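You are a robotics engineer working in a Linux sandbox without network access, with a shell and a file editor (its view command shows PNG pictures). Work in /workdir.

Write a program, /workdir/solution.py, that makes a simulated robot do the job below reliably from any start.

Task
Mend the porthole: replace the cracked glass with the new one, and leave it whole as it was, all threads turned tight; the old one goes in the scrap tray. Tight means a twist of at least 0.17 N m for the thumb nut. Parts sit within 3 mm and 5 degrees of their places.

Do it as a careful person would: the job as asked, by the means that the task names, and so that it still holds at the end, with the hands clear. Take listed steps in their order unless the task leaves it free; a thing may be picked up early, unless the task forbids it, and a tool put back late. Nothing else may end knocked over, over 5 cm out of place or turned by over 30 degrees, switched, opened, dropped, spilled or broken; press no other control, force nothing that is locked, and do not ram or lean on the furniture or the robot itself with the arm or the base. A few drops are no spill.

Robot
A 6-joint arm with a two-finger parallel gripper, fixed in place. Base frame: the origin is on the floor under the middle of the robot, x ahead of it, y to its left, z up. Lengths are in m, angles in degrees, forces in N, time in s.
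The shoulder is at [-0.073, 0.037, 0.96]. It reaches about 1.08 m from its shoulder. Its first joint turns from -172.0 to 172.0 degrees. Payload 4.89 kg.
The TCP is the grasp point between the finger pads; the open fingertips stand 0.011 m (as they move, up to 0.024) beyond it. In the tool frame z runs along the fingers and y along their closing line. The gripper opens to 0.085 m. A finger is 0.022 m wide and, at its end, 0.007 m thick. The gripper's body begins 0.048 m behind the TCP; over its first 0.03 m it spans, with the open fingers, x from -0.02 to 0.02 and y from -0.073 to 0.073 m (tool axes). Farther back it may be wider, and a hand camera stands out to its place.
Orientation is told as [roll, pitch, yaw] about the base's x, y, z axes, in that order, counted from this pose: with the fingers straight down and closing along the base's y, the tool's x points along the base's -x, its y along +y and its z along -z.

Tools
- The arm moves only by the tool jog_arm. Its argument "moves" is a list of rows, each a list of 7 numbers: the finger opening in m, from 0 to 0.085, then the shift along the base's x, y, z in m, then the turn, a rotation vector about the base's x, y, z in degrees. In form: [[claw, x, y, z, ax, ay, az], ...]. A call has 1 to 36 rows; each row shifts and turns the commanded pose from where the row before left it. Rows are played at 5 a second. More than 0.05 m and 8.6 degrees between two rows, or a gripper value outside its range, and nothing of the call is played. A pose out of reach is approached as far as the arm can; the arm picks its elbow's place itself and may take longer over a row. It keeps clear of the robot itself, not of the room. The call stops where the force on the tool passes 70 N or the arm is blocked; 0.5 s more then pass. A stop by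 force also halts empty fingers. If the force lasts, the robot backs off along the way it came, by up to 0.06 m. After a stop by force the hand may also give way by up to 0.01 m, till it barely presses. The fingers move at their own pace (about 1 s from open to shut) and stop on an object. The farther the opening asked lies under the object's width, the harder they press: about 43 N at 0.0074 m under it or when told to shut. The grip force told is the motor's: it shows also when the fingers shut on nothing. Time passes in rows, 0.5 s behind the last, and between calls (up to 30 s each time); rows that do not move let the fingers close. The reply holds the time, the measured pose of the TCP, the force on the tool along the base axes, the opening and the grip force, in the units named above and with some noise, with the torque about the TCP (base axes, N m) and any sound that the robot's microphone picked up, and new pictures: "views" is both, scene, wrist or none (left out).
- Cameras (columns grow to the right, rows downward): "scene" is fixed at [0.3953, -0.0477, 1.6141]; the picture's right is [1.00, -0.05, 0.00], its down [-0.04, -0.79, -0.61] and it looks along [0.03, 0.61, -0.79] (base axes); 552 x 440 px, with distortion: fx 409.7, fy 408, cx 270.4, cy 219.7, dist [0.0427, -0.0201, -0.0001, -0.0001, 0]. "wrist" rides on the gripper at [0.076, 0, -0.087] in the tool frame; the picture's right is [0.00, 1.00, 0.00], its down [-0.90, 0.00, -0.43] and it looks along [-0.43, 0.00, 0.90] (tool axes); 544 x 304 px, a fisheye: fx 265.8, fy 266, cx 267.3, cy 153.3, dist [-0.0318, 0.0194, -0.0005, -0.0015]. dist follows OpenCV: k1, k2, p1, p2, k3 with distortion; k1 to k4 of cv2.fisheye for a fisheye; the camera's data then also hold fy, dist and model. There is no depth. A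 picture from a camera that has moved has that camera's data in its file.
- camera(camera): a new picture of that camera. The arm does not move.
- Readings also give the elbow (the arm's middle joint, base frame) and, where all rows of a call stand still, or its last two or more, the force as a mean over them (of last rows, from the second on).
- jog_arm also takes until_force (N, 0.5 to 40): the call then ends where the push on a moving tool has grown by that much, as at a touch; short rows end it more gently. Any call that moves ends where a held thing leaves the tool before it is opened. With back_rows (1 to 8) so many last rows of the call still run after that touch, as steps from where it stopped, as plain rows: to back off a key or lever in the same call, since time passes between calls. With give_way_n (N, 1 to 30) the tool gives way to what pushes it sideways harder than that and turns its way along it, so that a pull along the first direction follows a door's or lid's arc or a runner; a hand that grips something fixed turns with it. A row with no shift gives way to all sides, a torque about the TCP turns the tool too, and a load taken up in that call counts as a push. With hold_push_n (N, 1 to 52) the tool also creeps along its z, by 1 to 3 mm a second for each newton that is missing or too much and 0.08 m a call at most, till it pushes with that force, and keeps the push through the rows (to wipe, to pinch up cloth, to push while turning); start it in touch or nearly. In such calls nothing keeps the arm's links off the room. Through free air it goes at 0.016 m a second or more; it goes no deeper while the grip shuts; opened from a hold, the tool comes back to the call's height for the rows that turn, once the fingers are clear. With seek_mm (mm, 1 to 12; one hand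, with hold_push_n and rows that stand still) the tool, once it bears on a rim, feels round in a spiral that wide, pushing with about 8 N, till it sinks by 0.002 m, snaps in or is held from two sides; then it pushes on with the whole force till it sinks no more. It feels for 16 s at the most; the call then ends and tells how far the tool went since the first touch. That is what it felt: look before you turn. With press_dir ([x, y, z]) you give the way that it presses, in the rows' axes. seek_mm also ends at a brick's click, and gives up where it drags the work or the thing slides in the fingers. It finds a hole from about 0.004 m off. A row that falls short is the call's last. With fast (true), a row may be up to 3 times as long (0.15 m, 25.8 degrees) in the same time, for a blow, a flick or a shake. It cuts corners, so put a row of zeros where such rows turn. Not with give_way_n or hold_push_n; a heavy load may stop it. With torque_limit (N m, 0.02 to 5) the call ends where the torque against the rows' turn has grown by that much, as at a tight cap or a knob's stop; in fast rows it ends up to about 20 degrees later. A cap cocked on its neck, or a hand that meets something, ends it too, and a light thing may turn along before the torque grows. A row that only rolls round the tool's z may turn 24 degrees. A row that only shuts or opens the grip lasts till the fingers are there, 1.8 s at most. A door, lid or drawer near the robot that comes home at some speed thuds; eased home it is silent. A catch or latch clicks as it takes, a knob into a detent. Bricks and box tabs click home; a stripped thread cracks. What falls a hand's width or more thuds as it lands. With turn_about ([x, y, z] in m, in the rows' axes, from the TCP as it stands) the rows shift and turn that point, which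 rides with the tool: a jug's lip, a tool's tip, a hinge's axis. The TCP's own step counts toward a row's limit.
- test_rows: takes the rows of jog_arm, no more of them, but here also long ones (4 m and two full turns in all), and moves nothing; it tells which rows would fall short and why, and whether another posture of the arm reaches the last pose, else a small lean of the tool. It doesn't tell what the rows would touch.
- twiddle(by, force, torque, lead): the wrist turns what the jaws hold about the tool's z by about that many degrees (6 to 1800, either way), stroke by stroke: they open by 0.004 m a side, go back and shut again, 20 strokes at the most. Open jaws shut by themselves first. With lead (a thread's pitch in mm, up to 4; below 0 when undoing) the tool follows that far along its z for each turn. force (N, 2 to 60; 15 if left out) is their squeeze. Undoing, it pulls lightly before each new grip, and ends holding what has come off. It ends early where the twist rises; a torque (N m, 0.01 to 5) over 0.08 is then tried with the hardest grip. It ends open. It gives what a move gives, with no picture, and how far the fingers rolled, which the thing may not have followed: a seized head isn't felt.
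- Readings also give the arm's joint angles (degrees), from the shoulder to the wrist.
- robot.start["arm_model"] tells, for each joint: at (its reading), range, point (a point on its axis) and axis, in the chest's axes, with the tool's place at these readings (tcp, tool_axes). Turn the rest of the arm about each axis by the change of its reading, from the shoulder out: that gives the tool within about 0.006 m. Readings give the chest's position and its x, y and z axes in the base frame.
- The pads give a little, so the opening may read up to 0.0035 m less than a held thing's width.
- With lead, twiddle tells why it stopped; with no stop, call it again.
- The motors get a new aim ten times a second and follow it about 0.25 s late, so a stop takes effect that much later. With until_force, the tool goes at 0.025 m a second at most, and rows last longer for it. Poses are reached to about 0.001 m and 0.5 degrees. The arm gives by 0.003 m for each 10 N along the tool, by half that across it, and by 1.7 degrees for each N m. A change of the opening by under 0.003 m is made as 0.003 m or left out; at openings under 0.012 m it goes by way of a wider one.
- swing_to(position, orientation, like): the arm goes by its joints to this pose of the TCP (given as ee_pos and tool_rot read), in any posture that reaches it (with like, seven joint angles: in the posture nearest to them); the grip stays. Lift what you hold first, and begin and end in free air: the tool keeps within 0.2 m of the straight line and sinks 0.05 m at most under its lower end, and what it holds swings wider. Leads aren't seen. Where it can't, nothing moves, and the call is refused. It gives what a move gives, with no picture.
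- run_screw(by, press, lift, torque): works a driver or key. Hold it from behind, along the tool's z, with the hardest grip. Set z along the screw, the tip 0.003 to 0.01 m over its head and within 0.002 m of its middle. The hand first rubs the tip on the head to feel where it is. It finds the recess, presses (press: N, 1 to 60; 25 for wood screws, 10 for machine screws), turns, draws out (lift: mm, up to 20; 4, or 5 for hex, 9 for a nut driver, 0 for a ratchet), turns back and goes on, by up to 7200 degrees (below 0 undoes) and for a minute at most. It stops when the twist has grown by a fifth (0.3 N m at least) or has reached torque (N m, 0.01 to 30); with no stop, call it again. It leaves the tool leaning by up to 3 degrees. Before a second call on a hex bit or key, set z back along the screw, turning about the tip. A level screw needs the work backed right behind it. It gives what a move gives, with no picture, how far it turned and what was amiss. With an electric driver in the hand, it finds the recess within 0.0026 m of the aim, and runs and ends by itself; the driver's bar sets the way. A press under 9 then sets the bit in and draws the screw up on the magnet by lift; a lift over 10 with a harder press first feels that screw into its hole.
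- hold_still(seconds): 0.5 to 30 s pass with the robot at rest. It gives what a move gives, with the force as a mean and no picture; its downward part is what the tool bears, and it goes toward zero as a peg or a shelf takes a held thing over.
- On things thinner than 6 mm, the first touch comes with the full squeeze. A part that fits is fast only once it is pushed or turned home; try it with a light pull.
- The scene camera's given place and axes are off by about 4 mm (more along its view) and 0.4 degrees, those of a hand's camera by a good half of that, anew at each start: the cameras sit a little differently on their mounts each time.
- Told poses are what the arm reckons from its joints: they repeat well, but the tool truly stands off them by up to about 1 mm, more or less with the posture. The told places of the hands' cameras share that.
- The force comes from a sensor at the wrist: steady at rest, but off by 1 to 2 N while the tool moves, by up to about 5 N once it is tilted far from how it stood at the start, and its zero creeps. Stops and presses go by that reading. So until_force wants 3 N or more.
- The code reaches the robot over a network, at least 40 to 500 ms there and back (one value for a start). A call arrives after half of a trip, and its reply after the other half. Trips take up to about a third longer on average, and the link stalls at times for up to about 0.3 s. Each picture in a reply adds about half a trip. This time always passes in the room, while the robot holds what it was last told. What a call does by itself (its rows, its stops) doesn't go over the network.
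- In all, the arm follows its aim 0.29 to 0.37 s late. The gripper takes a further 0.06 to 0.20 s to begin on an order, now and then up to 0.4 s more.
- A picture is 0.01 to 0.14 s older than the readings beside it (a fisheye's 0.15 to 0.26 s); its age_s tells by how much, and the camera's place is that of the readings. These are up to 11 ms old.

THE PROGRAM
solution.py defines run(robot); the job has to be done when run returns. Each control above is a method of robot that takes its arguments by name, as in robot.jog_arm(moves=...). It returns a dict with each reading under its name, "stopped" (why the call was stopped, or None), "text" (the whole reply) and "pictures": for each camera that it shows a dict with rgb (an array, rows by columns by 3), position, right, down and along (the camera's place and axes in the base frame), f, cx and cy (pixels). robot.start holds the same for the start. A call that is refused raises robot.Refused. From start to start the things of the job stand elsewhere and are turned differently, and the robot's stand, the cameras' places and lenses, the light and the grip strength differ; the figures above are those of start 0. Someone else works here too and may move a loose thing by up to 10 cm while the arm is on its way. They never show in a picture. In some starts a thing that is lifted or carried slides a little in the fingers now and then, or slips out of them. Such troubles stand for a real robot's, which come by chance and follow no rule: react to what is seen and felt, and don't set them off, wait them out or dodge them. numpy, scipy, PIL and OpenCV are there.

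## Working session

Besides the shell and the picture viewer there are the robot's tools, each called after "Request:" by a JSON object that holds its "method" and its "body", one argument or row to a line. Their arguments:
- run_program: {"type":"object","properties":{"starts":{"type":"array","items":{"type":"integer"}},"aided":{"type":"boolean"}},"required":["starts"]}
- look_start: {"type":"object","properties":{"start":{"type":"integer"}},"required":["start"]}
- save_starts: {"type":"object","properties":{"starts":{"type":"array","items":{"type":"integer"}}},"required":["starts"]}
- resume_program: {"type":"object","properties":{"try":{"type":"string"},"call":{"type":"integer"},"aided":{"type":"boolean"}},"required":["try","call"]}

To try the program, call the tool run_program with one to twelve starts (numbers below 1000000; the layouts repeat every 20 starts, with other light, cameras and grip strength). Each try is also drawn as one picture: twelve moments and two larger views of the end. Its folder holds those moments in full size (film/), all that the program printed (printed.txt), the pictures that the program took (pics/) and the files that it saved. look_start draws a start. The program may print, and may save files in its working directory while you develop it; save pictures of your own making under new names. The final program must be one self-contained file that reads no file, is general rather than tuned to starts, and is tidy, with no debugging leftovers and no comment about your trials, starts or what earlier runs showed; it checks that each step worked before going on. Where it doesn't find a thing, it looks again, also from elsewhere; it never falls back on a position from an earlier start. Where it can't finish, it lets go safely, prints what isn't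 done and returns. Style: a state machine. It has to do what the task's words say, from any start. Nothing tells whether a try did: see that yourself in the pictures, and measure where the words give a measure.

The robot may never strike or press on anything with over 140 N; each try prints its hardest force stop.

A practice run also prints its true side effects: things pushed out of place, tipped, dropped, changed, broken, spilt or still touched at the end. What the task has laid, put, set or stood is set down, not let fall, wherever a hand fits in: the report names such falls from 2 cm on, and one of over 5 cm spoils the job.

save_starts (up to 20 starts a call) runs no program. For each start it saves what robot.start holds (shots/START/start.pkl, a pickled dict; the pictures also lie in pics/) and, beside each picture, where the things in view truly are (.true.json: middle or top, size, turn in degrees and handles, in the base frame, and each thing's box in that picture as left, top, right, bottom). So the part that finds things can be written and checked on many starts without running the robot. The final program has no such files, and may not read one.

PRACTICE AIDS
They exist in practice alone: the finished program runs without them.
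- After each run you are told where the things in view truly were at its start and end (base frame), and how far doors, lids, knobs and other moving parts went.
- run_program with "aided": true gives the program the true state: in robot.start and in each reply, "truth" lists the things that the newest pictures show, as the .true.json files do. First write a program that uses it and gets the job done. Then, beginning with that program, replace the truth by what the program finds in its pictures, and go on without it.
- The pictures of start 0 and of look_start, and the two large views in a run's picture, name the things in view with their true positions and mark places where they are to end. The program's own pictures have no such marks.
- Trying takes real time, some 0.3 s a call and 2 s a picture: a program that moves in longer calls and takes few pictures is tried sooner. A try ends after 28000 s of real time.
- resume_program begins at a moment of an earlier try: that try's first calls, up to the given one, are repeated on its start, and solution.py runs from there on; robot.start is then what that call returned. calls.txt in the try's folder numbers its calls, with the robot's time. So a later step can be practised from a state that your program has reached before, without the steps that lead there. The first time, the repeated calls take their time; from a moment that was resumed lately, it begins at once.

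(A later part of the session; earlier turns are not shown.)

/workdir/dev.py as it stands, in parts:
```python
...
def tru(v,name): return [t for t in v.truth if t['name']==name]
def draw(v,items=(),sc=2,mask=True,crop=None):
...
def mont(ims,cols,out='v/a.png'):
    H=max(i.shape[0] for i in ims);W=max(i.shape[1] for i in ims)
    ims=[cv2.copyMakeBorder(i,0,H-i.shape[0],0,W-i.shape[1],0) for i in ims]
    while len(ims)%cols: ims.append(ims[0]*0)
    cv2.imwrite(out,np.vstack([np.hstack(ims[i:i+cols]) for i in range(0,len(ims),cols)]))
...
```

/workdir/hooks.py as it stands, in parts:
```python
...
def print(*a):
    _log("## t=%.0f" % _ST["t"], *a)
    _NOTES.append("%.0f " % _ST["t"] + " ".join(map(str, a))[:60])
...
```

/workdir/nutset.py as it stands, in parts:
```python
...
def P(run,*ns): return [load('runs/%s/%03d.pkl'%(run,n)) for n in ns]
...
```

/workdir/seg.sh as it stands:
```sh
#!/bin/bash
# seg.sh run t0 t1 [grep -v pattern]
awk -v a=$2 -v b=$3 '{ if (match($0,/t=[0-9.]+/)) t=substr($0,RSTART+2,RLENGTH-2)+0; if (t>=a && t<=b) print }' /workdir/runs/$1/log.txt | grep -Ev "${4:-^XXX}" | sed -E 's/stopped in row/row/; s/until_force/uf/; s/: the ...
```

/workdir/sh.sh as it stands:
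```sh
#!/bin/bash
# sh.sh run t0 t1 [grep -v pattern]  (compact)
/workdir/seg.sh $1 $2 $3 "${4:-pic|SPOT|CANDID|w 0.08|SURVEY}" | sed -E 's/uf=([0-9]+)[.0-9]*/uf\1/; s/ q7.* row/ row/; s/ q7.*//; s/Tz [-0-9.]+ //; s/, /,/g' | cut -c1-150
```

```bash
cd /workdir; for s in 400 402 405 406 407 409 411 413 412 414 417 419; do echo == $s; grep -E "^##|^DROP|^JUMP" runs/028_start$s/log.txt | cut -c1-100 | head -19; done
```

```text
== 400
DROP guard 4 19 [450.5 493.1 815.8 y-0.6 t0.2]
## t=362 remove guard: let fall on purpose
JUMP glass [0.572 0.324 0.758] [0.501, 0.466, 0.787]
JUMP glass [0.501 0.466 0.787] [0.502, 0.467, 0.776]
## t=972 Done: the porthole has its new glass and is tight; the old glass is in the tray.
== 402
## t=447 fit new glass: the fingers did not close on the new glass
JUMP glass [0.557 0.308 0.755] [0.476, 0.296, 0.748]
JUMP glass [0.476 0.296 0.748] [0.572, 0.471, 0.823]
JUMP glass [0.572 0.471 0.823] [0.574, 0.471, 0.776]
DROP bezel 15 20 [607.0 461.1 824.3 y12.0 t0.1]
## t=554 fit bezel: let fall on purpose
## t=828 fit gasket: the gasket does not go home
## t=853 fit gasket: the hand finds no room for the gasket
## t=1280 Done: the porthole has its new glass and is tight; the old glass is in the tray.
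== 405
DROP second nut 12 21 [447.3 568.4 766.8 y127.2 t0.2]
## t=220 remove nuts: let fall on purpose
## t=238 remove nuts: a move fell short: out of reach
## t=257 remove nuts: a move fell short: out of reach
## t=283 remove nuts: the second nut cannot be taken where it lies
DROP cracked glass 9 27 [516.9 529.2 784.7 y0.5 t0.3]
## t=524 scrap old glass: let fall on purpose
JUMP glass [0.743 0.348 0.754] [0.472, 0.475, 0.824]
JUMP glass [0.472 0.475 0.824] [0.473, 0.476, 0.776]
## t=1025 Done: the porthole has its new glass and is tight; the old glass is in the tray.
== 406
DROP second nut 11 21 [532.5 553.2 766.8 y127.9 t0.2]
## t=224 remove nuts: let fall on purpose
DROP bezel 7 20 [502.8 401.0 824.5 y5.5 t0.1]
## t=418 remove bezel: let fall on purpose
DROP new glass 18 19 [567.1 465.3 779.4 y6.0 t0.2]
## t=605 fit new glass: let fall on purpose
JUMP glass [0.671 0.29  0.758] [0.569, 0.46, 0.78]
JUMP glass [0.569 0.46  0.78 ] [0.566, 0.465, 0.787]
JUMP glass [0.566 0.465 0.787] [0.566, 0.464, 0.776]
DROP gasket 14 22 [506.2 442.1 804.7 y36.5 t1.6]
## t=683 fit gasket: let fall on purpose
## t=745 fit gasket: the gasket does not go home
DROP bezel 9 24 [482.7 367.6 783.3 y4.2 t0.2]
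## t=844 fit bezel: let fall on purpose
DROP second nut 15 29 [529.0 534.7 774.4 y108.0 t0.2]
## t=1084 fit nuts: let fall on purpose
DROP third nut 21 28 [522.7 423.6 815.9 y135.1 t0.2]
## t=1213 fit nuts: let fall on purpose
## t=1350 Done: the porthole has its new glass and is tight; the old glass is in the tray.
== 407
DROP new glass 17 21 [485.3 456.3 804.3 y4.8 t1.1]
## t=459 fit new glass: let fall on purpose
JUMP glass [0.613 0.342 0.758] [0.485, 0.457, 0.78]
JUMP glass [0.485 0.457 0.78 ] [0.48, 0.461, 0.788]
JUMP glass [0.48  0.461 0.788] [0.481, 0.461, 0.776]
## t=650 fit nuts: the thread of the first nut did not catch
DROP first nut 20 30 [550.3 475.3 808.8 y134.8 t0.2]
## t=689 fit nuts: let fall on purpose
## t=1015 Done: the porthole has its new glass and is tight; the old glass is in the tray.
== 409
DROP third nut 15 21 [516.1 438.2 767.5 y100.8 t0.3]
## t=303 remove nuts: let fall on purpose
## t=324 remove nuts: the fingers did not close on the third nut
## t=425 remove nuts: the hand finds no room for the third nut
## t=454 remove nuts: the hand finds no room for the third nut
## t=483 remove nuts: the hand finds no room for the third nut
## t=512 remove nuts: the hand finds no room for the third nut
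## t=541 remove nuts: the hand finds no room for the third nut
## t=571 remove nuts: the hand finds no room for the third nut
## t=600 remove nuts: the hand finds no room for the third nut
## t=629 remove nuts: the hand finds no room for the third nut
## t=658 remove nuts: the hand finds no room for the third nut
## t=687 remove nuts: the hand finds no room for the third nut
## t=716 remove nuts: the hand finds no room for the third nut
DROP cracked glass 16 24 [599.1 618.2 778.8 y2.2 t0.5]
## t=871 scrap old glass: let fall on purpose
## t=973 scrap old glass: the fingers did not close on the cracked glass
JUMP glass [0.626 0.318 0.758] [0.622, 0.47, 0.786]
JUMP glass [0.622 0.47  0.786] [0.622, 0.47, 0.776]
== 411
## t=350 remove guard: the held part slipped out of the fingers
DROP new glass 18 21 [536.6 467.2 780.1 y4.4 t1.4]
## t=506 fit new glass: let fall on purpose
JUMP glass [0.576 0.344 0.757] [0.532, 0.493, 0.781]
JUMP glass [0.532 0.493 0.781] [0.532, 0.476, 0.788]
JUMP glass [0.532 0.476 0.788] [0.533, 0.476, 0.776]
DROP first nut 5 29 [642.4 474.7 759.2 y41.2 t0.1]
## t=690 fit nuts: let fall on purpose
## t=982 Done: the porthole has its new glass and is tight; the old glass is in the tray.
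== 413
DROP new glass 15 21 [479.1 442.5 816.3 y-6.9 t0.1]
## t=501 fit new glass: let fall on purpose
JUMP glass [0.578 0.311 0.758] [0.518, 0.387, 0.772]
JUMP glass [0.518 0.387 0.772] [0.465, 0.462, 0.788]
JUMP glass [0.465 0.462 0.788] [0.465, 0.462, 0.776]
## t=998 Done: the porthole has its new glass and is tight; the old glass is in the tray.
== 412
DROP third nut 3 21 [599.0 386.6 816.2 y162.2 t0.1]
## t=312 remove nuts: let fall on purpose
## t=420 remove nuts: the hand finds no room for the third nut
## t=451 remove nuts: the hand finds no room for the third nut
## t=482 remove nuts: the hand finds no room for the third nut
## t=514 remove nuts: the hand finds no room for the third nut
## t=546 remove nuts: the hand finds no room for the third nut
## t=578 remove nuts: the hand finds no room for the third nut
## t=610 remove nuts: the hand finds no room for the third nut
## t=642 remove nuts: the hand finds no room for the third nut
## t=674 remove nuts: the hand finds no room for the third nut
## t=706 remove nuts: the hand finds no room for the third nut
## t=738 remove nuts: the hand finds no room for the third nut
## t=770 remove nuts: the hand finds no room for the third nut
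## t=802 remove nuts: the hand finds no room for the third nut
## t=834 remove nuts: the hand finds no room for the third nut
## t=866 remove nuts: the hand finds no room for the third nut
## t=898 remove nuts: the hand finds no room for the third nut
## t=930 remove nuts: the hand finds no room for the third nut
== 414
DROP bezel 6 21 [545.1 568.7 824.1 y0.9 t0.2]
## t=412 remove bezel: let fall on purpose
## t=457 remove bezel: the held part slipped out of the fingers
## t=630 remove bezel: the hand finds no room for the bezel
## t=664 remove bezel: the hand finds no room for the bezel
## t=697 remove bezel: the hand finds no room for the bezel
## t=731 remove bezel: the hand finds no room for the bezel
## t=764 remove bezel: the hand finds no room for the bezel
## t=798 remove bezel: the hand finds no room for the bezel
## t=831 remove bezel: the hand finds no room for the bezel
## t=865 remove bezel: the hand finds no room for the bezel
## t=899 remove bezel: the hand finds no room for the bezel
## t=933 remove bezel: the hand finds no room for the bezel
## t=966 remove bezel: the hand finds no room for the bezel
## t=999 remove bezel: the hand finds no room for the bezel
## t=1033 remove bezel: the hand finds no room for the bezel
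## t=1066 remove bezel: the hand finds no room for the bezel
## t=1100 remove bezel: the hand finds no room for the bezel
## t=1134 remove bezel: the hand finds no room for the bezel
== 417
DROP first nut 7 21 [686.7 531.1 785.8 y155.1 t0.3]
## t=130 remove nuts: let fall on purpose
## t=384 remove nuts: the hand finds no room for the first nut
## t=524 remove nuts: the hand finds no room for the first nut
## t=598 remove nuts: the hand finds no room for the first nut
## t=747 remove nuts: the hand finds no room for the first nut
## t=1032 remove nuts: the hand finds no room for the first nut
## t=1186 remove nuts: the hand finds no room for the first nut
## t=1331 remove nuts: the hand finds no room for the first nut
## t=1468 remove nuts: the hand finds no room for the first nut
## t=1604 remove nuts: the hand finds no room for the first nut
## t=1748 Not done: remove nuts, remove guard, remove bezel, remove gasket, scrap old glass, fit new
== 419
DROP first nut 6 21 [588.9 464.0 807.4 y151.1 t0.2]
## t=126 remove nuts: let fall on purpose
JUMP glass [0.507 0.294 0.756] [0.511, 0.457, 0.825]
JUMP glass [0.511 0.457 0.825] [0.511, 0.457, 0.776]
DROP bezel 5 21 [432.1 343.5 782.7 y7.8 t0.1]
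## t=581 fit bezel: let fall on purpose
## t=628 fit bezel: the bezel finds nothing to rest on
DROP gasket 6 17 [455.3 380.4 789.9 y14.1 t2.3]
## t=682 fit gasket: let fall on purpose
## t=739 fit gasket: the gasket does not sit right
## t=765 fit gasket: the hand finds no room for the gasket
## t=787 fit gasket: the hand finds no room for the gasket
## t=808 fit gasket: the gasket cannot be taken where it lies
## t=830 fit gasket: the hand finds no room for the gasket
## t=851 fit gasket: the hand finds no room for the gasket
## t=875 fit gasket: the gasket cannot be taken where it lies
## t=926 fit gasket: the gasket does not sit right
## t=950 fit gasket: the hand finds no room for the gasket
## t=972 fit gasket: the hand finds no room for the gasket
```

```bash
cd /workdir && ./sh.sh 028_start412 312 460 "pic|SPOT|CANDID|SURVEY|  c[0-9]" | head -30; grep -E "^##" runs/028_start412/log.txt | tail -14 | cut -c1-90; echo; ./sh.sh 028_start409 303 460 "pic|SPOT|CANDID|SURVEY|  c[0-9]" | head -30;  ./sh.sh 028_start409 700 800 "pic|SPOT|CANDID|SURVEY|  c[0-9]" | head -20; cat nutset.py dev.py | head -70
```

```text
## t=312 remove nuts: let fall on purpose
== STATE recover t=312 call 90
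== STATE remove_nuts t=320 call 93
CHANGES 
LOCATE third nut [498.5 391.7 754.9 y0.0 t180.0] err [-0.5,-0.3,0.9] tilt 180
CHOOSE [493.1 388.6 768.6 y30.0 t15.0]
CHOOSE [455.3 402.7 762.8 y-50.0 t65.0]
LOWER third nut 0.5
== STATE remove_nuts t=398 call 115
LOCATE third nut [445.7 413.0 753.9 y128.5 t88.6] err [-0.7,0.5,1.1] tilt 90
CHOOSE [436.7 424.3 772.5 y-51.5 t15.0]
## t=420 remove nuts: the hand finds no room for the third nut
== STATE recover t=420 call 122
== STATE remove_nuts t=430 call 127
LOCATE third nut [446.2 412.7 752.6 y127.7 t90.9] err [-0.1,0.3,0.5] tilt 90
CHOOSE [437.4 424.1 770.8 y-52.3 t15.0]
## t=451 remove nuts: the hand finds no room for the third nut
== STATE recover t=451 call 134
## t=995 remove nuts: the hand finds no room for the third nut
## t=1027 remove nuts: the hand finds no room for the third nut
## t=1058 remove nuts: the hand finds no room for the third nut
## t=1091 remove nuts: the hand finds no room for the third nut
## t=1123 remove nuts: the hand finds no room for the third nut
## t=1156 remove nuts: the hand finds no room for the third nut
## t=1188 remove nuts: the hand finds no room for the third nut
## t=1220 remove nuts: the hand finds no room for the third nut
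## t=1252 remove nuts: the hand finds no room for the third nut
## t=1285 remove nuts: the hand finds no room for the third nut
## t=1317 remove nuts: the hand finds no room for the third nut
## t=1349 remove nuts: the hand finds no room for the third nut
## t=1459 remove bezel: let fall on purpose
## t=1727 Not done: fit bezel, fit guard, fit nuts, tighten nuts, retighten nuts, test nut

## t=303 remove nuts: let fall on purpose
== STATE recover t=303 call 90
== STATE remove_nuts t=309 call 93
LOCATE third nut [496.8 442.2 755.1 y0.0 t180.0] err [-14.2,-75.8,1.1] tilt 0
CHOOSE [491.4 439.1 768.8 y30.0 t15.0]
## t=324 remove nuts: the fingers did not close on the third nut
== STATE recover t=324 call 99
== STATE remove_nuts t=329 call 102
CHANGES 
LOCATE third nut [459.8 388.7 755.4 y0.0 t180.0] err [-0.2,-0.3,1.4] tilt 180
CHOOSE [454.4 385.6 769.1 y30.0 t15.0]
CHOOSE [479.1 370.6 763.5 y110.0 t65.0]
LOWER third nut 0.8
== STATE remove_nuts t=404 call 124
LOCATE third nut [485.0 361.5 753.4 y-69.1 t88.5] err [-0.5,-0.1,0.6] tilt 90
CHOOSE [490.2 348.0 772.0 y110.9 t15.0]
## t=425 remove nuts: the hand finds no room for the third nut
== STATE recover t=425 call 131
== STATE remove_nuts t=436 call 136
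LOCATE third nut [484.1 361.3 753.1 y-70.0 t89.1] err [-0.5,-0.3,0.2] tilt 90
CHOOSE [489.0 347.8 771.6 y110.0 t15.0]
## t=454 remove nuts: the hand finds no room for the third nut
== STATE recover t=454 call 143
LOCATE third nut [480.4 360.6 753.5 y-70.9 t88.9] err [-0.3,0.0,1.7] tilt 90
CHOOSE [485.2 347.0 772.1 y109.1 t15.0]
## t=716 remove nuts: the hand finds no room for the third nut
== STATE recover t=716 call 251
== STATE remove_nuts t=728 call 256
LOCATE third nut [480.3 361.2 753.7 y-71.7 t89.0] err [-0.5,0.5,1.8] tilt 90
CHOOSE [488.5 336.5 763.3 y-71.7 t60.0]
CHOOSE [481.3 317.0 767.8 y-51.7 t25.0]
LOWER third nut -0.1
== STATE remove_nuts t=759 call 268
LOCATE third nut [486.2 310.1 740.0 y0.0 t0.0] err [-0.8,0.1,0.0] tilt 0
== STATE remove_guard t=767 call 270
CHOOSE [454.3 446.7 776.8 y-10.2 t0.3]
LOWER guard -0.2
from dev import *
import types
def samples():
    out=[]
    for f in sorted(glob.glob('runs/018_start25[4-7]/sample*.pk')):
        s=pickle.load(open(f,'rb')); s['dir']=os.path.dirname(f); s['file']=f; out.append(s)
    return out
def bench_of(s):
    b=Bench(None); d=s['snap']
    for t,w in zip([b.frame,b.tray,b.board,*b.parts],d['where']): t.where=w
    for p,(f,se,h) in zip(b.parts,d['parts']): p.fitted,p.seat=f,se
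    b.spots,b.bare,b.unknown,b.surveys=d['maps']
    return b
def views_of(s):
    L=lambda n: load('%s/%03d.pkl'%(s['dir'],n))
    close=[L(s['k']-2),L(s['k']-1)]
    alb=[(L(s['k']+i),L(s['album']+i)) for i in range(4)] if s['near'] else []
    return close,alb
if __name__=='__main__':
    import collections
    C=collections.Counter()
    for s in samples():
        t=s['truth']; z=t['centre'][2]; ti=t['tilt']
        C[('0' if ti<3 else '180' if ti>177 else '<30' if ti<30 else '<60' if ti<60 else '<120' if ti<120 else '<177', 'table' if z<0.7555 else 'low' if z<0.772 else 'mid' if z<0.79 else 'high', bool(s['near']))]+=1
    for k in sorted(C): print(k,C[k])
def bench_at(run,call):
    fs=sorted(glob.glob('runs/%s/state*.pk'%run),key=lambda f:int(f.split('state')[-1][:-3]))
    f=[f for f in fs if int(f.split('state')[-1][:-3])<=call][-1]
    return bench_of({'snap':pickle.load(open(f,'rb'))})
def P(run,*ns): return [load('runs/%s/%03d.pkl'%(run,n)) for n in ns]
def _f(T): return "[%.1f %.1f %.1f b%.0f t%.1f]" % (*(1000 * T[:3, 3]), bearing(T[:3,2]), tilt_of(T))
def show(f,n=3): print(' '.join('%s %.2f'%(_f(w),s) for w,s in f[:n]))
import os,pickle,glob,sys,time,numpy as np,cv2
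np.set_printoptions(precision=4,suppress=True,linewidth=170)
for f in sorted(glob.glob('/workdir/src/*.py')): exec(compile(open(f).read(),f,'exec'))
def remount(d):
    """calibrates the rigid mount for an old run from its pictures 1..5"""
    key='/workdir/v/mnt_'+d.strip('/').replace('/','_')+'.npy'
    if os.path.exists(key): return np.load(key)
    os_=[pickle.load(open(f,'rb')) for f in sorted(glob.glob(d+'/00[1-5]*.pkl'))]
    H=[pose(o['ee_pos'],*o['tool_rot'][::-1]) for o in os_]
    M0=np.linalg.inv(H[0])@told_camera(os_[0]['pictures']['wrist'])
    vs=[View(o['pictures']['wrist'],h,M0,o['width']) for o,h in zip(os_,H)]
    t=[t for t in os_[1]['truth'] if t['name']=='porthole frame'][0]; T0=pose([*t['centre'][:2],0.74],t['yaw']+90)
    def place(x):
        for v in vs: v.camera=v.hand@nudged(M0,x[:6])
        return nudged(T0,np.array([x[6],x[7],0,0,0,x[8]]))
    x=adjust(Frame.assembled,place,vs,np.r_[[.003]*3,[.006]*3,.003,.003,.03],(7,6,5,4,3,2,2,1.5,1.5))
    print('remount',d,np.round(x*1000,1),'%.2f'%agreement(Frame.assembled,place(x),vs))
    M=nudged(M0,x[:6]); np.save(key,M); return M
def load(f,mount=None):
    f=sorted(glob.glob(f))[0]
    o=pickle.load(open(f,'rb')); p=o['pictures']['wrist']
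    if mount is None: mount=o['mount'] if np.shape(o.get('mount'))==(4,4) else remount(os.path.dirname(f))
    tool=pose(o['ee_pos'],*o['tool_rot'][::-1])
    v=View(p,tool,mount,o['width']); v.truth=o.get('truth',[]); v.tool=tool; v.name=f; v.o=o; return v
def tru(v,name): return [t for t in v.truth if t['name']==name]
def draw(v,items=(),sc=2,mask=True,crop=None):
    im=cv2.resize(np.clip(v.rgb[:,:,::-1]*(110/v.rgb.mean()),0,255).astype(np.uint8),None,fx=sc,fy=sc,interpolation=cv2.INTER_CUBIC)
    if mask:
        cs,_=cv2.findContours(cv2.resize(v.clear,None,fx=sc,fy=sc).astype(np.uint8),cv2.RETR_LIST,cv2.CHAIN_APPROX_SIMPLE); cv2.drawContours(im,cs,-1,(255,255,0),1)
    for marks,T in items:
        px,n,fa=(a[0] for a in cast(marks,T[None],v))
        for p,k,f in zip(px,marks[:,12],fa):
            if f: cv2.circle(im,tuple(np.round(((p+.5)*sc-.5)*16).astype(int)),20,[(255,0,255),(0,0,255),(255,0,0),(255,255,255)][min(3,int(k))],-1,cv2.LINE_AA,4)
    if crop is not None:
        c=(v.project(np.array(crop[0],float))*sc).astype(int); h=crop[1]*sc
        im=cv2.getRectSubPix(im,(2*h,2*h),(float(c[0]),float(c[1])))
    return im
def mont(ims,cols,out='v/a.png'):
```

```bash
cd /workdir && ./sh.sh 028_start414 400 670 "pic|SPOT|SURVEY|  c[0-9]" | head -40; grep -n "pic" runs/028_start414/log.txt | awk -F: '{print $1,$2}' | sed -n '30,75p' | tr '\n' ' ' | tr -s ' '; grep -n "^## t=457\|^## t=630\|^## t=412" runs/028_start414/log.txt
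```

```text
CHOOSE [419.6 568.6 761.3 y0.9 t0.1]
DROP bezel 6 21 [545.1 568.7 824.1 y0.9 t0.2]
## t=412 remove bezel: let fall on purpose
== STATE recover t=412 call 117
== STATE remove_bezel t=418 call 120
CANDIDATES bezel r=0.04 [568.4 562.2 777.4 y174.5 t0.0] 0.14 [574.7 579.8 767.2 y-174.6 t0.0] 0.14 [570.7 561.4 773.3 y50.2 t0.0] 0.14
CANDIDATES bezel r=0.17 [496.9 569.8 747.8 y-115.7 t13.9] 0.79 [496.9 569.8 747.9 y124.3 t13.8] 0.79 [495.5 570.1 744.3 y4.7 t0.0] 0.65
CANDIDATES bezel r=0.04 [496.8 569.7 747.6 y124.3 t14.9] 0.73 [496.8 569.7 747.6 y124.3 t14.8] 0.73 [496.8 569.7 747.7 y-115.6 t14.8] 0.72
LOCATE bezel [496.8 569.7 747.6 y4.3 t14.9] err [0.4,0.4,-4.0] tilt 15
CHOOSE [490.6 567.3 767.7 y64.3 t14.9]
## t=457 remove bezel: the held part slipped out of the fingers
== STATE recover t=457 call 131
== STATE remove_bezel t=464 call 134
CANDIDATES bezel r=0.04 [496.4 569.1 748.2 y3.1 t14.9] 0.72 [496.4 569.1 748.2 y3.1 t14.6] 0.72 [496.5 569.2 748.3 y3.3 t13.9] 0.69
LOCATE bezel [496.4 569.1 748.2 y3.1 t14.9] err [1.0,0.7,-3.5] tilt 15
CHOOSE [490.2 567.0 768.2 y63.1 t14.9]
CHOOSE [400.8 479.3 761.5 y63.1 t0.0]
LOWER bezel 15.2
== STATE remove_bezel t=496 call 146
CANDIDATES bezel r=0.04 [398.8 476.7 743.3 y117.2 t6.8] 0.71 [398.8 476.7 743.3 y-122.8 t6.5] 0.71 [398.8 476.7 743.3 y117.2 t6.7] 0.71
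LOCATE bezel [398.8 476.7 743.3 y-2.8 t6.8] err [-0.0,1.1,-2.3] tilt 7
CHOOSE [398.3 476.8 764.4 y-2.8 t6.8]
CHOOSE [371.9 352.4 760.9 y-2.8 t0.0]
LOWER bezel 2.0
== STATE remove_bezel t=527 call 158
CANDIDATES bezel r=0.04 [369.6 352.6 741.9 y-2.5 t5.0] 0.70 [369.6 352.7 742.0 y-2.6 t4.9] 0.70 [369.6 352.7 742.0 y-2.6 t4.8] 0.70
LOCATE bezel [369.6 352.6 741.9 y-2.5 t5.0] err [-0.1,1.3,-1.6] tilt 4
CHOOSE [369.8 352.8 763.0 y-2.5 t5.0]
CHOOSE [371.3 224.5 760.7 y-2.5 t0.1]
LOWER bezel 3.0
== STATE remove_bezel t=559 call 170
CANDIDATES bezel r=0.04 [370.4 224.9 742.4 y-2.3 t6.1] 0.71 [370.4 224.9 742.4 y-2.3 t6.1] 0.71 [370.5 224.9 742.3 y-2.1 t6.2] 0.70
LOCATE bezel [370.4 224.9 742.4 y-2.3 t6.1] err [0.7,0.6,-2.1] tilt 6
CHOOSE [370.2 225.1 763.5 y-2.3 t6.1]
CHOOSE [371.3 776.5 761.1 y-2.3 t0.1]
LOWER bezel 3.0
== STATE remove_bezel t=610 call 183
CANDIDATES bezel r=0.04 [369.4 776.8 743.2 y-2.0 t6.0] 0.71 [369.4 776.8 743.2 y-2.0 t6.1] 0.70 [369.4 776.8 743.2 y-2.0 t6.0] 0.70
LOCATE bezel [369.4 776.8 743.2 y-2.0 t6.0] err [-0.3,0.4,-1.3] tilt 6
CHOOSE [369.2 776.9 764.3 y-2.0 t6.0]
181 pic 29 195 pic 30 199 pic 31 201 pic 32 204 pic 33 206 pic 34 208 pic 35 211 pic 36 213 pic 37 225 pic 38 229 pic 39 231 pic 40 247 pic 41 249 pic 42 265 pic 43 267 pic 44 283 pic 45 285 pic 46 302 pic 47 304 pic 48 319 pic 49 323 pic 50 325 pic 51 340 pic 52 344 pic 53 346 pic 54 361 pic 55 365 pic 56 367 pic 57 382 pic 58 386 pic 59 388 pic 60 403 pic 61 407 pic 62 409 pic 63 424 pic 64 428 pic 65 430 pic 66 445 pic 67 449 pic 68 451 pic 69 466 pic 70 470 pic 71 472 pic 72 487 pic 73 491 pic 74 190:## t=412 remove bezel: let fall on purpose
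220:## t=457 remove bezel: the held part slipped out of the fingers
312:## t=630 remove bezel: the hand finds no room for the bezel
```

```bash
cd /workdir && ./sh.sh 028_start417 125 600 "pic|SPOT|SURVEY|  c[0-9]" | cut -c1-130 | head -60
```

```text
CHOOSE [727.6 487.0 771.0 y79.6 t0.0]
DROP first nut 7 21 [686.7 531.1 785.8 y155.1 t0.3]
## t=130 remove nuts: let fall on purpose
== STATE recover t=130 call 36
== STATE remove_nuts t=138 call 39
CANDIDATES first nut r=0.04 [719.4 514.8 754.4 y26.7 t180.0] 0.87 [719.4 514.8 754.4 y27.4 t180.0] 0.87 [719.2 514.8 740.7 y-80.2 
CANDIDATES first nut r=0.02 [719.5 515.2 753.9 y-29.4 t180.0] 0.86 [719.5 515.2 753.9 y-70.1 t180.0] 0.86 [719.8 514.4 736.9 y45.0
LOCATE first nut [719.5 515.2 753.9 y0.0 t180.0] err [0.5,0.2,-0.1] tilt 180
CHOOSE [713.5 513.6 767.6 y15.0 t15.0]
CHOOSE [495.1 471.5 762.4 y-45.0 t65.0]
LOWER first nut -0.0
== STATE remove_nuts t=182 call 53
CANDIDATES first nut r=0.04 [484.2 474.4 753.7 y-64.9 t88.5] 0.50 [471.2 489.4 753.9 y83.0 t90.9] 0.37 [472.2 486.5 748.6 y70.4 t7
CHANGES 
CANDIDATES first nut r=0.11 [647.1 563.4 800.1 y107.7 t79.6] 0.04 [647.6 575.7 789.7 y-121.6 t0.0] -0.02 [649.5 574.5 787.3 y73.1 
CANDIDATES first nut r=0.17 [600.6 612.0 799.8 y24.6 t0.0] 0.00 [584.1 531.9 800.1 y168.4 t0.0] 0.00 [583.9 531.8 800.2 y-90.8 t0.
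CANDIDATES first nut r=0.04 [484.1 474.6 753.8 y109.4 t92.5] 0.66 [484.3 474.3 754.6 y-17.6 t87.7] 0.59 [471.6 489.3 753.0 y151.9 
LOCATE first nut [484.1 474.6 753.8 y129.8 t92.5] err [0.6,-1.0,0.4] tilt 90
CHOOSE [478.0 481.9 772.3 y-50.2 t0.0]
CHOOSE [440.2 470.7 771.1 y-30.2 t2.3]
LOWER first nut 1.3
== STATE remove_nuts t=255 call 74
CANDIDATES first nut r=0.04 [444.5 461.7 754.7 y146.7 t86.9] 0.59 [445.6 462.2 754.8 y161.9 t98.1] 0.41 [427.5 471.7 756.0 y153.1 
CHANGES 
CANDIDATES first nut r=0.11 [648.4 573.6 805.5 y62.0 t180.0] -0.00 [647.1 563.8 799.6 y129.1 t78.8] -0.01 [649.1 574.5 787.6 y170.
CANDIDATES first nut r=0.17 [584.5 532.3 800.0 y-145.4 t0.0] 0.00 [593.0 535.7 815.0 y23.9 t70.5] 0.00 [587.4 526.4 807.9 y73.0 t3
CANDIDATES first nut r=0.04 [444.3 461.6 754.6 y164.5 t88.1] 0.56 [427.5 471.2 753.3 y113.1 t89.9] 0.37 [444.9 460.1 752.6 y110.1 
CANDIDATES first nut r=0.04 [582.7 521.9 814.9 y-63.9 t16.2] 0.15 [584.1 526.7 810.5 y125.7 t0.0] 0.11 [583.9 526.3 812.0 y-79.2 t
CANDIDATES first nut r=0.04 [584.3 528.7 806.6 y128.4 t0.0] 0.00 [583.7 531.0 801.5 y88.6 t0.0] 0.00 [584.4 530.1 803.7 y-10.9 t0.
CANDIDATES first nut r=0.42 [608.6 615.0 818.4 y103.6 t68.0] 0.20 [583.6 531.1 801.2 y-165.8 t0.0] 0.00 [599.8 611.2 801.2 y-31.3 
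CANDIDATES first nut r=0.04 [597.4 -36.0 750.5 y130.4 t88.3] 0.21 [595.7 13.9 752.2 y-84.2 t97.9] 0.20 [595.4 -5.2 750.1 y178.8 t8
CANDIDATES first nut r=0.04 [597.4 -5.4 749.2 y22.3 t88.2] 0.26 [598.0 14.2 749.2 y154.5 t91.3] 0.25 [597.5 -15.1 751.0 y20.5 t80.
CANDIDATES first nut r=0.04 [599.9 610.8 824.3 y-167.8 t180.0] 0.14 [600.0 618.1 809.2 y12.0 t33.3] 0.00 [599.7 606.2 807.9 y173.2
CANDIDATES first nut r=0.04 [443.9 461.6 754.5 y151.4 t90.9] 0.66 [444.1 462.0 755.2 y156.2 t88.1] 0.64 [427.4 472.0 752.9 y143.3 
LOCATE first nut [443.9 461.6 754.5 y146.9 t90.9] err [0.1,-0.6,1.4] tilt 90
CHOOSE [431.8 469.4 772.7 y-33.1 t15.0]
## t=384 remove nuts: the hand finds no room for the first nut
== STATE recover t=384 call 106
== STATE remove_nuts t=394 call 111
CANDIDATES first nut r=0.04 [443.5 460.3 754.3 y153.4 t87.3] 0.56 [426.9 470.5 755.0 y146.1 t92.7] 0.36 [433.3 472.8 748.6 y3.5 t4
CHANGES 
CANDIDATES first nut r=0.11 [642.5 542.8 791.6 y-91.8 t34.1] 0.00 [618.4 583.1 806.0 y172.5 t90.4] -0.00 [617.6 583.3 806.3 y-16.0
CANDIDATES first nut r=0.17 [557.1 519.0 772.2 y62.2 t54.1] 0.02 [584.1 531.9 800.2 y11.9 t0.0] 0.00 [584.5 538.0 805.1 y-165.6 t2
CANDIDATES first nut r=0.04 [443.2 459.8 755.4 y139.6 t86.5] 0.55 [428.0 472.4 756.2 y144.7 t93.9] 0.37 [443.2 463.3 745.6 y-165.4
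CANDIDATES first nut r=0.04 [589.0 528.8 824.4 y104.1 t81.4] 0.11 [582.3 525.5 810.4 y-65.6 t0.0] 0.09 [580.4 519.4 814.6 y74.5 t1
CANDIDATES first nut r=0.04 [583.9 530.1 825.0 y-80.5 t180.0] 0.08 [583.7 526.1 812.7 y-67.4 t0.0] 0.06 [584.1 529.7 805.6 y50.9 t
CANDIDATES first nut r=0.42 [600.4 936.6 746.0 y153.7 t0.0] 0.12 [599.8 611.1 800.7 y-97.2 t0.0] 0.00 [599.6 611.8 802.2 y102.0 t0
CANDIDATES first nut r=0.04 [595.8 -3.8 751.6 y-36.8 t95.3] 0.19 [596.0 -33.8 752.7 y-118.3 t104.0] 0.16 [597.3 14.6 750.7 y-33.4 
CANDIDATES first nut r=0.04 [588.7 934.8 764.1 y98.5 t138.8] 0.20 [596.8 949.9 750.3 y-68.7 t62.4] 0.17 [593.6 951.9 751.8 y77.6 t
CANDIDATES first nut r=0.04 [600.1 610.0 824.3 y-176.4 t180.0] 0.14 [600.4 609.0 805.5 y-20.6 t0.0] 0.00 [600.4 609.8 803.5 y83.9 
CANDIDATES first nut r=0.04 [442.9 460.2 755.1 y142.7 t86.4] 0.64 [443.5 460.1 756.1 y140.5 t89.1] 0.56 [443.0 460.6 755.7 y142.8 
LOCATE first nut [442.9 460.2 755.1 y144.2 t86.4] err [-0.8,-0.7,3.6] tilt 90
CHOOSE [431.2 468.6 774.1 y-35.8 t15.0]
## t=524 remove nuts: the hand finds no room for the first nut
== STATE recover t=524 call 143
== STATE remove_nuts t=534 call 148
CANDIDATES first nut r=0.04 [443.2 460.3 753.6 y145.3 t87.5] 0.60 [442.4 459.7 756.1 y139.5 t82.3] 0.57 [443.2 460.7 756.2 y149.7 
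CHANGES 
CANDIDATES first nut r=0.11 [648.8 574.5 787.0 y-128.5 t0.0] -0.00 [650.3 574.5 804.4 y-90.0 t180.0] -0.00 [642.0 549.4 788.7 y105
CANDIDATES first nut r=0.17 [576.4 499.1 773.9 y9.4 t72.9] 0.16 [553.6 518.9 772.9 y178.5 t67.6] 0.09 [570.9 524.7 780.5 y135.2 t1
```

```bash
cd /workdir && cat > t1.py <<'EOF'
from nutset import *
vs=P('028_start414',36,37,39,41,42,47)
mont([draw(v,mask=False,crop=(tru(v,'porthole bezel')[0]['centre'],95)) for v in vs],3)
for v in vs: print([(t['centre'],t['tilt']) for t in tru(v,'porthole gasket')])
EOF
python3 t1.py; ./sh.sh 028_start414 440 497 "pic|SPOT|CANDID|SURVEY" | head -30
```

```text
[([0.518, 0.566, 0.764], 133)]
[([0.518, 0.566, 0.764], 133)]
[([0.518, 0.563, 0.764], 131)]
[([0.433, 0.469, 0.761], 140)]
[([0.433, 0.469, 0.761], 140)]
[([0.404, 0.77, 0.759], 148)]
  c126 t=443.2 n=9  [0.4964,0.5703,0.8476] [-0.2,-0.2,-8.3] F [-0.1,0.4,0.1] w 0.0853 0.0
  c127 t=447.7 n=17  [0.4969,0.5695,0.8478] [-0.1,0.0,91.9] F [0.4,0.6,-0.2] w 0.0853 0.0
LOCATE bezel [496.8 569.7 747.6 y4.3 t14.9] err [0.4,0.4,-4.0] tilt 15
CHOOSE [490.6 567.3 767.7 y64.3 t14.9]
  c129 t=452.4 n=9  [0.483,0.5669,0.7953] [-12.8,-7.8,65.5] F [0.5,0.7,0.2] w 0.0724 0.0
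  c130 t=455.4 n=10 uf6 [0.4907,0.5678,0.7675] [-12.8,-7.8,65.0] F [0.3,0.2,-0.1] w 0.0724 0.3
  c131 t=457.1 n=1  [0.4905,0.5678,0.768] [-12.9,-7.8,64.9] F [0.3,-0.5,2.0] w 0.0605 35.8 row 1: the held thing left the tool; th
## t=457 remove bezel: the held part slipped out of the fingers
== STATE recover t=457 call 131
  c132 t=458.6 n=1  [0.4905,0.5678,0.768] [-12.9,-7.8,64.9] F [0.6,0.4,0.1] w 0.0727 0.1
  c133 t=460.1 n=3  [0.481,0.5663,0.8021] [-12.9,-7.8,64.9] F [0.4,0.6,-0.5] w 0.0727 0.0
  c134 t=463.9 n=14  [0.6255,0.5686,0.8597] [0.0,0.0,0.9] F [0.4,0.5,-0.5] w 0.0853 0.0
== STATE remove_bezel t=464 call 134
  c135 t=466.8 n=8  [0.4966,0.5694,0.8475] [0.1,0.1,-8.0] F [0.4,0.4,-0.1] w 0.0853 0.1
  c136 t=471.3 n=17  [0.497,0.5697,0.8473] [0.2,0.0,92.1] F [0.0,0.4,-0.3] w 0.0853 0.1
LOCATE bezel [496.4 569.1 748.2 y3.1 t14.9] err [1.0,0.7,-3.5] tilt 15
CHOOSE [490.2 567.0 768.2 y63.1 t14.9]
  c138 t=475.9 n=9  [0.4831,0.5661,0.7953] [-13.1,-7.6,64.1] F [0.2,0.1,-0.1] w 0.0724 0.2
  c139 t=478.8 n=10 uf6 [0.49,0.5677,0.7685] [-13.1,-7.6,64.1] F [0.5,0.3,-0.4] w 0.0724 0.1
  c140 t=480.5 n=1  [0.4903,0.5672,0.7693] [-12.8,-7.4,64.1] F [0.2,1.5,1.6] w 0.0601 34.7
  c141 t=484.5 n=15 uf9 [0.4908,0.5673,0.8122] [-12.7,-7.3,64.1] F [0.8,0.9,-2.5] w 0.0601 34.5
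CHOOSE [400.8 479.3 761.5 y63.1 t0.0]
  c143 t=491.6 n=13 uf7 [0.4008,0.4798,0.7772] [0.1,0.0,63.3] F [0.8,0.0,-1.9] w 0.0601 34.4
  c144 t=493.1 n=15 uf4 [0.4005,0.4799,0.7767] [0.2,0.1,63.3] F [1.0,0.2,-2.9] w 0.0601 35.1 row 4
LOWER bezel 15.2
  c145 t=494.7 n=1  [0.4009,0.4793,0.7769] [0.2,0.1,63.3] F [0.7,0.6,-0.8] w 0.0724 0.0
  c146 t=496.2 n=3  [0.4011,0.4794,0.8119] [0.2,0.1,63.3] F [0.4,-0.1,-1.4] w 0.0724 0.1
== STATE remove_bezel t=496 call 146
```

View /workdir/v/a.png

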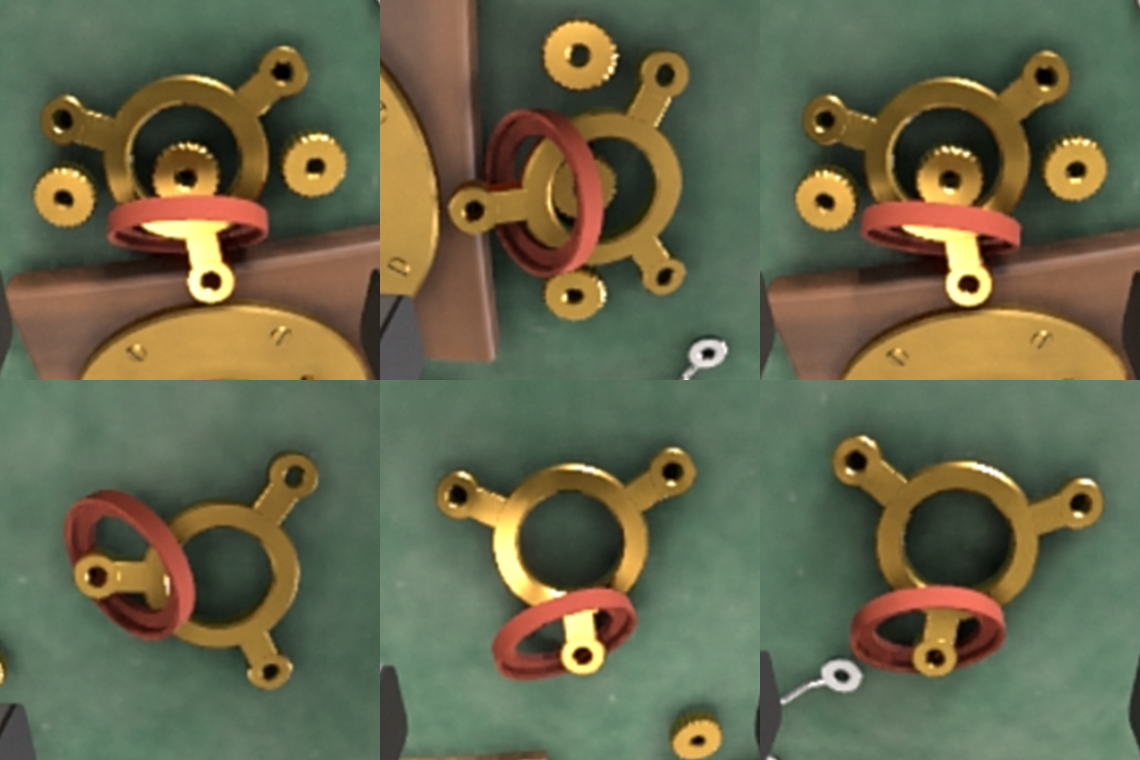

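```bash
cd /workdir && ./sh.sh 028_start419 581 930 "SPOT|SURVEY|  c[0-9]|CANDID|STATE rec" | cut -c1-170 | tr '\n' '|' | sed -E 's/\|  pic /,p/g' | tr '|' '\n' | head -50; grep -E "^##|^DROP" runs/028_start419/log.txt | tail -16 | cut -c1-90
```

```text
DROP bezel 5 21 [432.1 343.5 782.7 y7.8 t0.1]
## t=581 fit bezel: let fall on purpose,p55
== STATE fit_bezel t=586 call 182,p56,p57,p58,p59
LOCATE bezel [418.9 326.5 747.8 y7.6 t0.0] err [-0.5,0.1,0.3] tilt 0
CHOOSE [420.9 326.7 768.8 y7.6 t0.0],p60
SIGHT_GRIP bezel [-2.0 -0.0 -20.3 y-0.0 t0.3] err [-0.4,-0.1,0.4] tilt 0 -> [-2.2 0.1 -20.4 y0.1 t0.9] err [-0.6,-0.1,0.3] tilt 0
LOWER bezel -2.8
## t=628 fit bezel: the bezel finds nothing to rest on
CHOOSE [457.3 657.0 760.7 y8.2 t0.9]
LOWER bezel -0.3,p61
== STATE fit_bezel t=651 call 202,p62,p63
LOCATE bezel [454.9 656.4 739.6 y8.4 t0.0] err [-0.5,-0.0,0.1] tilt 0
== STATE fit_gasket t=658 call 204,p64,p65
LOCATE gasket [417.4 327.0 741.0 y18.0 t3.8] err [-0.3,0.1,1.0] tilt 0
CHOOSE [426.4 305.2 767.2 y18.0 t3.8]
DROP gasket 6 17 [455.3 380.4 789.9 y14.1 t2.3]
## t=682 fit gasket: let fall on purpose,p66
== STATE fit_gasket t=686 call 215,p67,p68
LOCATE gasket [450.5 370.7 756.2 y-114.7 t28.3] err [0.7,0.0,1.7] tilt 30
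CHOOSE [454.0 378.3 790.4 y-24.7 t28.3],p69
SIGHT_GRIP gasket [-0.4 -23.5 -26.0 y-89.9 t0.2] err [-0.5,-0.4,1.6] tilt 4 -> [-0.3 -23.5 -26.0 y-89.9 t0.1] err [-0.5,-0.4,1.6] tilt 4
LOWER gasket 2.8,p70,p71,p72,p73
## t=739 fit gasket: the gasket does not sit right,p74
== STATE fit_gasket t=747 call 235,p75,p76
LOCATE gasket [511.2 456.8 778.6 y169.0 t5.6] err [-1.2,-0.1,-0.5] tilt 0
CHOOSE [529.5 453.3 812.7 y40.0 t0.0]
DRAG gasket
## t=765 fit gasket: the hand finds no room for the gasket,p77
== STATE fit_gasket t=769 call 245,p78,p79
LOCATE gasket [510.9 457.0 778.6 y0.0 t0.0] err [0.9,-0.0,-0.4] tilt 0
CHOOSE [510.9 457.0 810.8 y0.0 t0.0]
DRAG gasket
## t=787 fit gasket: the hand finds no room for the gasket,p80
== STATE fit_gasket t=791 call 255,p81,p82
LOCATE gasket [511.2 457.2 777.1 y-160.8 t9.7] err [-0.4,-0.0,-1.9] tilt 0
CHOOSE [531.3 464.2 813.1 y40.0 t0.0]
DRAG gasket
## t=808 fit gasket: the gasket cannot be taken where it lies,p83
== STATE fit_gasket t=814 call 265,p84,p85
LOCATE gasket [510.5 456.5 779.3 y24.5 t3.3] err [0.8,-0.4,0.3] tilt 0
CHOOSE [499.1 451.3 812.3 y60.0 t0.0]
DRAG gasket
## t=830 fit gasket: the hand finds no room for the gasket,p86
== STATE fit_gasket t=835 call 275,p87,p88
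LOCATE gasket [510.1 458.4 777.8 y0.0 t0.0] err [-0.9,0.4,-1.2] tilt 0
CHOOSE [510.1 458.4 810.0 y120.0 t0.0]
DRAG gasket
## t=851 fit gasket: the hand finds no room for the gasket,p89
== STATE fit_gasket t=858 call 285,p90,p91
LOCATE gasket [508.9 462.8 782.1 y124.9 t11.3] err [-0.6,-0.5,0.1] tilt 9
## t=994 fit gasket: the gasket cannot be taken where it lies
## t=1016 fit gasket: the hand finds no room for the gasket
## t=1038 fit gasket: the hand finds no room for the gasket
## t=1059 fit gasket: the gasket cannot be taken where it lies
## t=1100 fit gasket: the hand finds no room for the gasket
## t=1124 fit gasket: the hand finds no room for the gasket
## t=1147 fit gasket: the gasket cannot be taken where it lies
## t=1191 fit gasket: the hand finds no room for the gasket
## t=1212 fit gasket: the hand finds no room for the gasket
## t=1321 fit gasket: the gasket cannot be taken where it lies
DROP first nut 13 27 [595.5 464.1 791.3 y92.8 t0.1]
## t=1500 fit nuts: let fall on purpose
## t=1529 fit nuts: the fingers did not close on the first nut
## t=1628 fit nuts: the hand finds no room for the first nut
## t=1778 fit nuts: the hand finds no room for the first nut
## t=1791 Not done: fit nuts, tighten nuts, retighten nuts, test nuts
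```

```bash
cd /workdir && ./sh.sh 028_start402 554 1000 "SPOT|SURVEY|  c[0-9]|CANDID|STATE rec" | cut -c1-170 | tr '\n' '|' | sed -E 's/\|  pic /,p/g' | tr '|' '\n' | head -60; echo;  ./sh.sh 028_start406 683 820 "SPOT|SURVEY|  c[0-9]|CANDID|STATE rec" | cut -c1-170 | tr '\n' '|' | sed -E 's/\|  pic /,p/g' | tr '|' '\n' | head -30
```

```text
## t=554 fit bezel: let fall on purpose,p54
== STATE fit_bezel t=558 call 178,p55,p56,p57,p58,p59,p60,p61,p62,p63,p64,p65,p66,p67,p68,p69,p70,p71,p72,p73,p74,p75,p76,p77,p78,p79,p80
LOCATE bezel [638.9 452.4 780.8 y14.9 t45.9] err [1.0,-2.5,4.9] tilt 45
CHOOSE [649.5 443.7 796.8 y-45.1 t45.9]
CHOOSE [483.3 295.3 760.9 y-45.1 t0.2]
LOWER bezel -1.1
== STATE fit_bezel t=688 call 214,p81,p82
LOCATE bezel [484.4 293.8 739.5 y14.3 t0.0] err [-1.2,-0.4,0.0] tilt 0
== STATE fit_gasket t=694 call 216,p83,p84,p85,p86,p87,p88,p89,p90,p91,p92,p93,p94,p95,p96,p97,p98,p99,p100,p101,p102,p103,p104,p105,p106
LOCATE gasket [625.4 472.3 787.6 y-42.9 t47.8] err [0.6,0.3,-2.7] tilt 51
CHOOSE [623.7 441.9 805.2 y-42.9 t47.8],p107
SIGHT_GRIP gasket [0.6 23.5 -26.3 y0.2 t0.2] err [0.1,-0.0,-5.2] tilt 9 -> [-0.7 23.7 -20.9 y6.5 t11.0] err [-0.5,-0.2,0.2] tilt 9,p108
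SIGHT_GRIP gasket [-0.7 23.7 -20.9 y6.5 t11.0] err [-0.3,0.2,0.7] tilt 6 -> [-0.7 23.7 -21.0 y6.4 t11.0] err [-0.2,0.2,0.5] tilt 6
LOWER gasket 10.0
LOWER gasket 9.7
LOWER gasket 9.8
LOWER gasket 10.0
LOWER gasket 9.9
LOWER gasket 9.9
LOWER gasket 10.2
## t=828 fit gasket: the gasket does not go home,p109
== STATE fit_gasket t=836 call 275,p110,p111
LOCATE gasket [573.3 469.9 779.2 y0.0 t0.0] err [0.3,-0.1,0.2] tilt 0
CHOOSE [573.3 469.9 811.4 y40.0 t0.0]
DRAG gasket
## t=853 fit gasket: the hand finds no room for the gasket,p112
== STATE fit_gasket t=858 call 285,p113,p114
LOCATE gasket [583.7 468.9 780.8 y-3.7 t20.7] err [0.1,-0.2,-0.4] tilt 19
CHOOSE [571.0 469.7 813.7 y86.3 t20.7],p115
SIGHT_GRIP gasket [-0.1 -23.5 -26.4 y-90.0 t0.3] err [-0.1,-1.1,0.4] tilt 4 -> [0.2 -23.5 -26.3 y-90.0 t0.7] err [0.2,-1.0,0.5] tilt 4
LOWER gasket 2.9,p116,p117,p118,p119
== STATE fit_bezel t=902 call 302,p120,p121
LOCATE bezel [484.3 293.6 739.7 y14.4 t0.0] err [-1.3,-0.5,0.2] tilt 0
CHOOSE [486.3 294.1 760.7 y14.4 t0.0],p122
SIGHT_GRIP bezel [-2.3 0.0 -21.4 y0.1 t0.1] err [-0.7,-0.3,-0.3] tilt 0 -> [-1.9 0.0 -21.2 y0.1 t0.4] err [-0.3,-0.2,-0.1] tilt 0
LOWER bezel 0.4,p123,p124,p125,p126
== STATE fit_guard t=958 call 319,p127,p128
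LOCATE guard [397.3 486.7 740.0 y11.7 t0.0] err [-0.2,0.2,0.0] tilt 0
CHOOSE [397.3 486.7 777.0 y11.7 t0.0],p129
SIGHT_GRIP guard [0.0 -0.0 -36.6 y-0.1 t0.1] err [-0.7,-0.5,1.1] tilt 0 -> [0.0 0.0 -37.1 y-0.2 t0.4] err [-0.7,-0.5,0.6] tilt 0
LOWER guard 1.1,p130

## t=683 fit gasket: let fall on purpose,p66
== STATE fit_gasket t=688 call 220,p67,p68
LOCATE gasket [490.3 435.8 762.6 y-175.9 t29.5] err [0.4,0.7,-0.9] tilt 29
CHOOSE [479.1 411.4 785.4 y4.1 t29.5],p69
SIGHT_GRIP gasket [0.4 23.5 -26.2 y180.0 t0.2] err [0.4,0.7,-1.4] tilt 3 -> [1.1 22.7 -24.0 y-172.6 t1.3] err [1.2,-0.2,0.8] tilt 3
LOWER gasket 4.8
LOWER gasket 4.8
LOWER gasket 5.0
LOWER gasket 5.5
LOWER gasket 4.8
LOWER gasket 7.5
LOWER gasket 4.8
## t=745 fit gasket: the gasket does not go home
CHOOSE [711.8 386.1 764.7 y5.5 t0.1]
LOWER gasket 2.6,p70
== STATE fit_gasket t=764 call 257,p71,p72
LOCATE gasket [709.9 410.1 740.0 y0.0 t0.0] err [-0.1,0.1,-0.0] tilt 0
CHOOSE [709.9 386.6 766.2 y-0.0 t0.0],p73
SIGHT_GRIP gasket [-0.1 23.5 -26.5 y0.1 t0.2] err [-0.3,-0.0,-1.0] tilt 3 -> [1.5 23.5 -26.8 y6.5 t2.2] err [1.5,-0.0,-1.4] tilt 3
LOWER gasket 2.3,p74,p75,p76,p77
== STATE fit_bezel t=819 call 274
```

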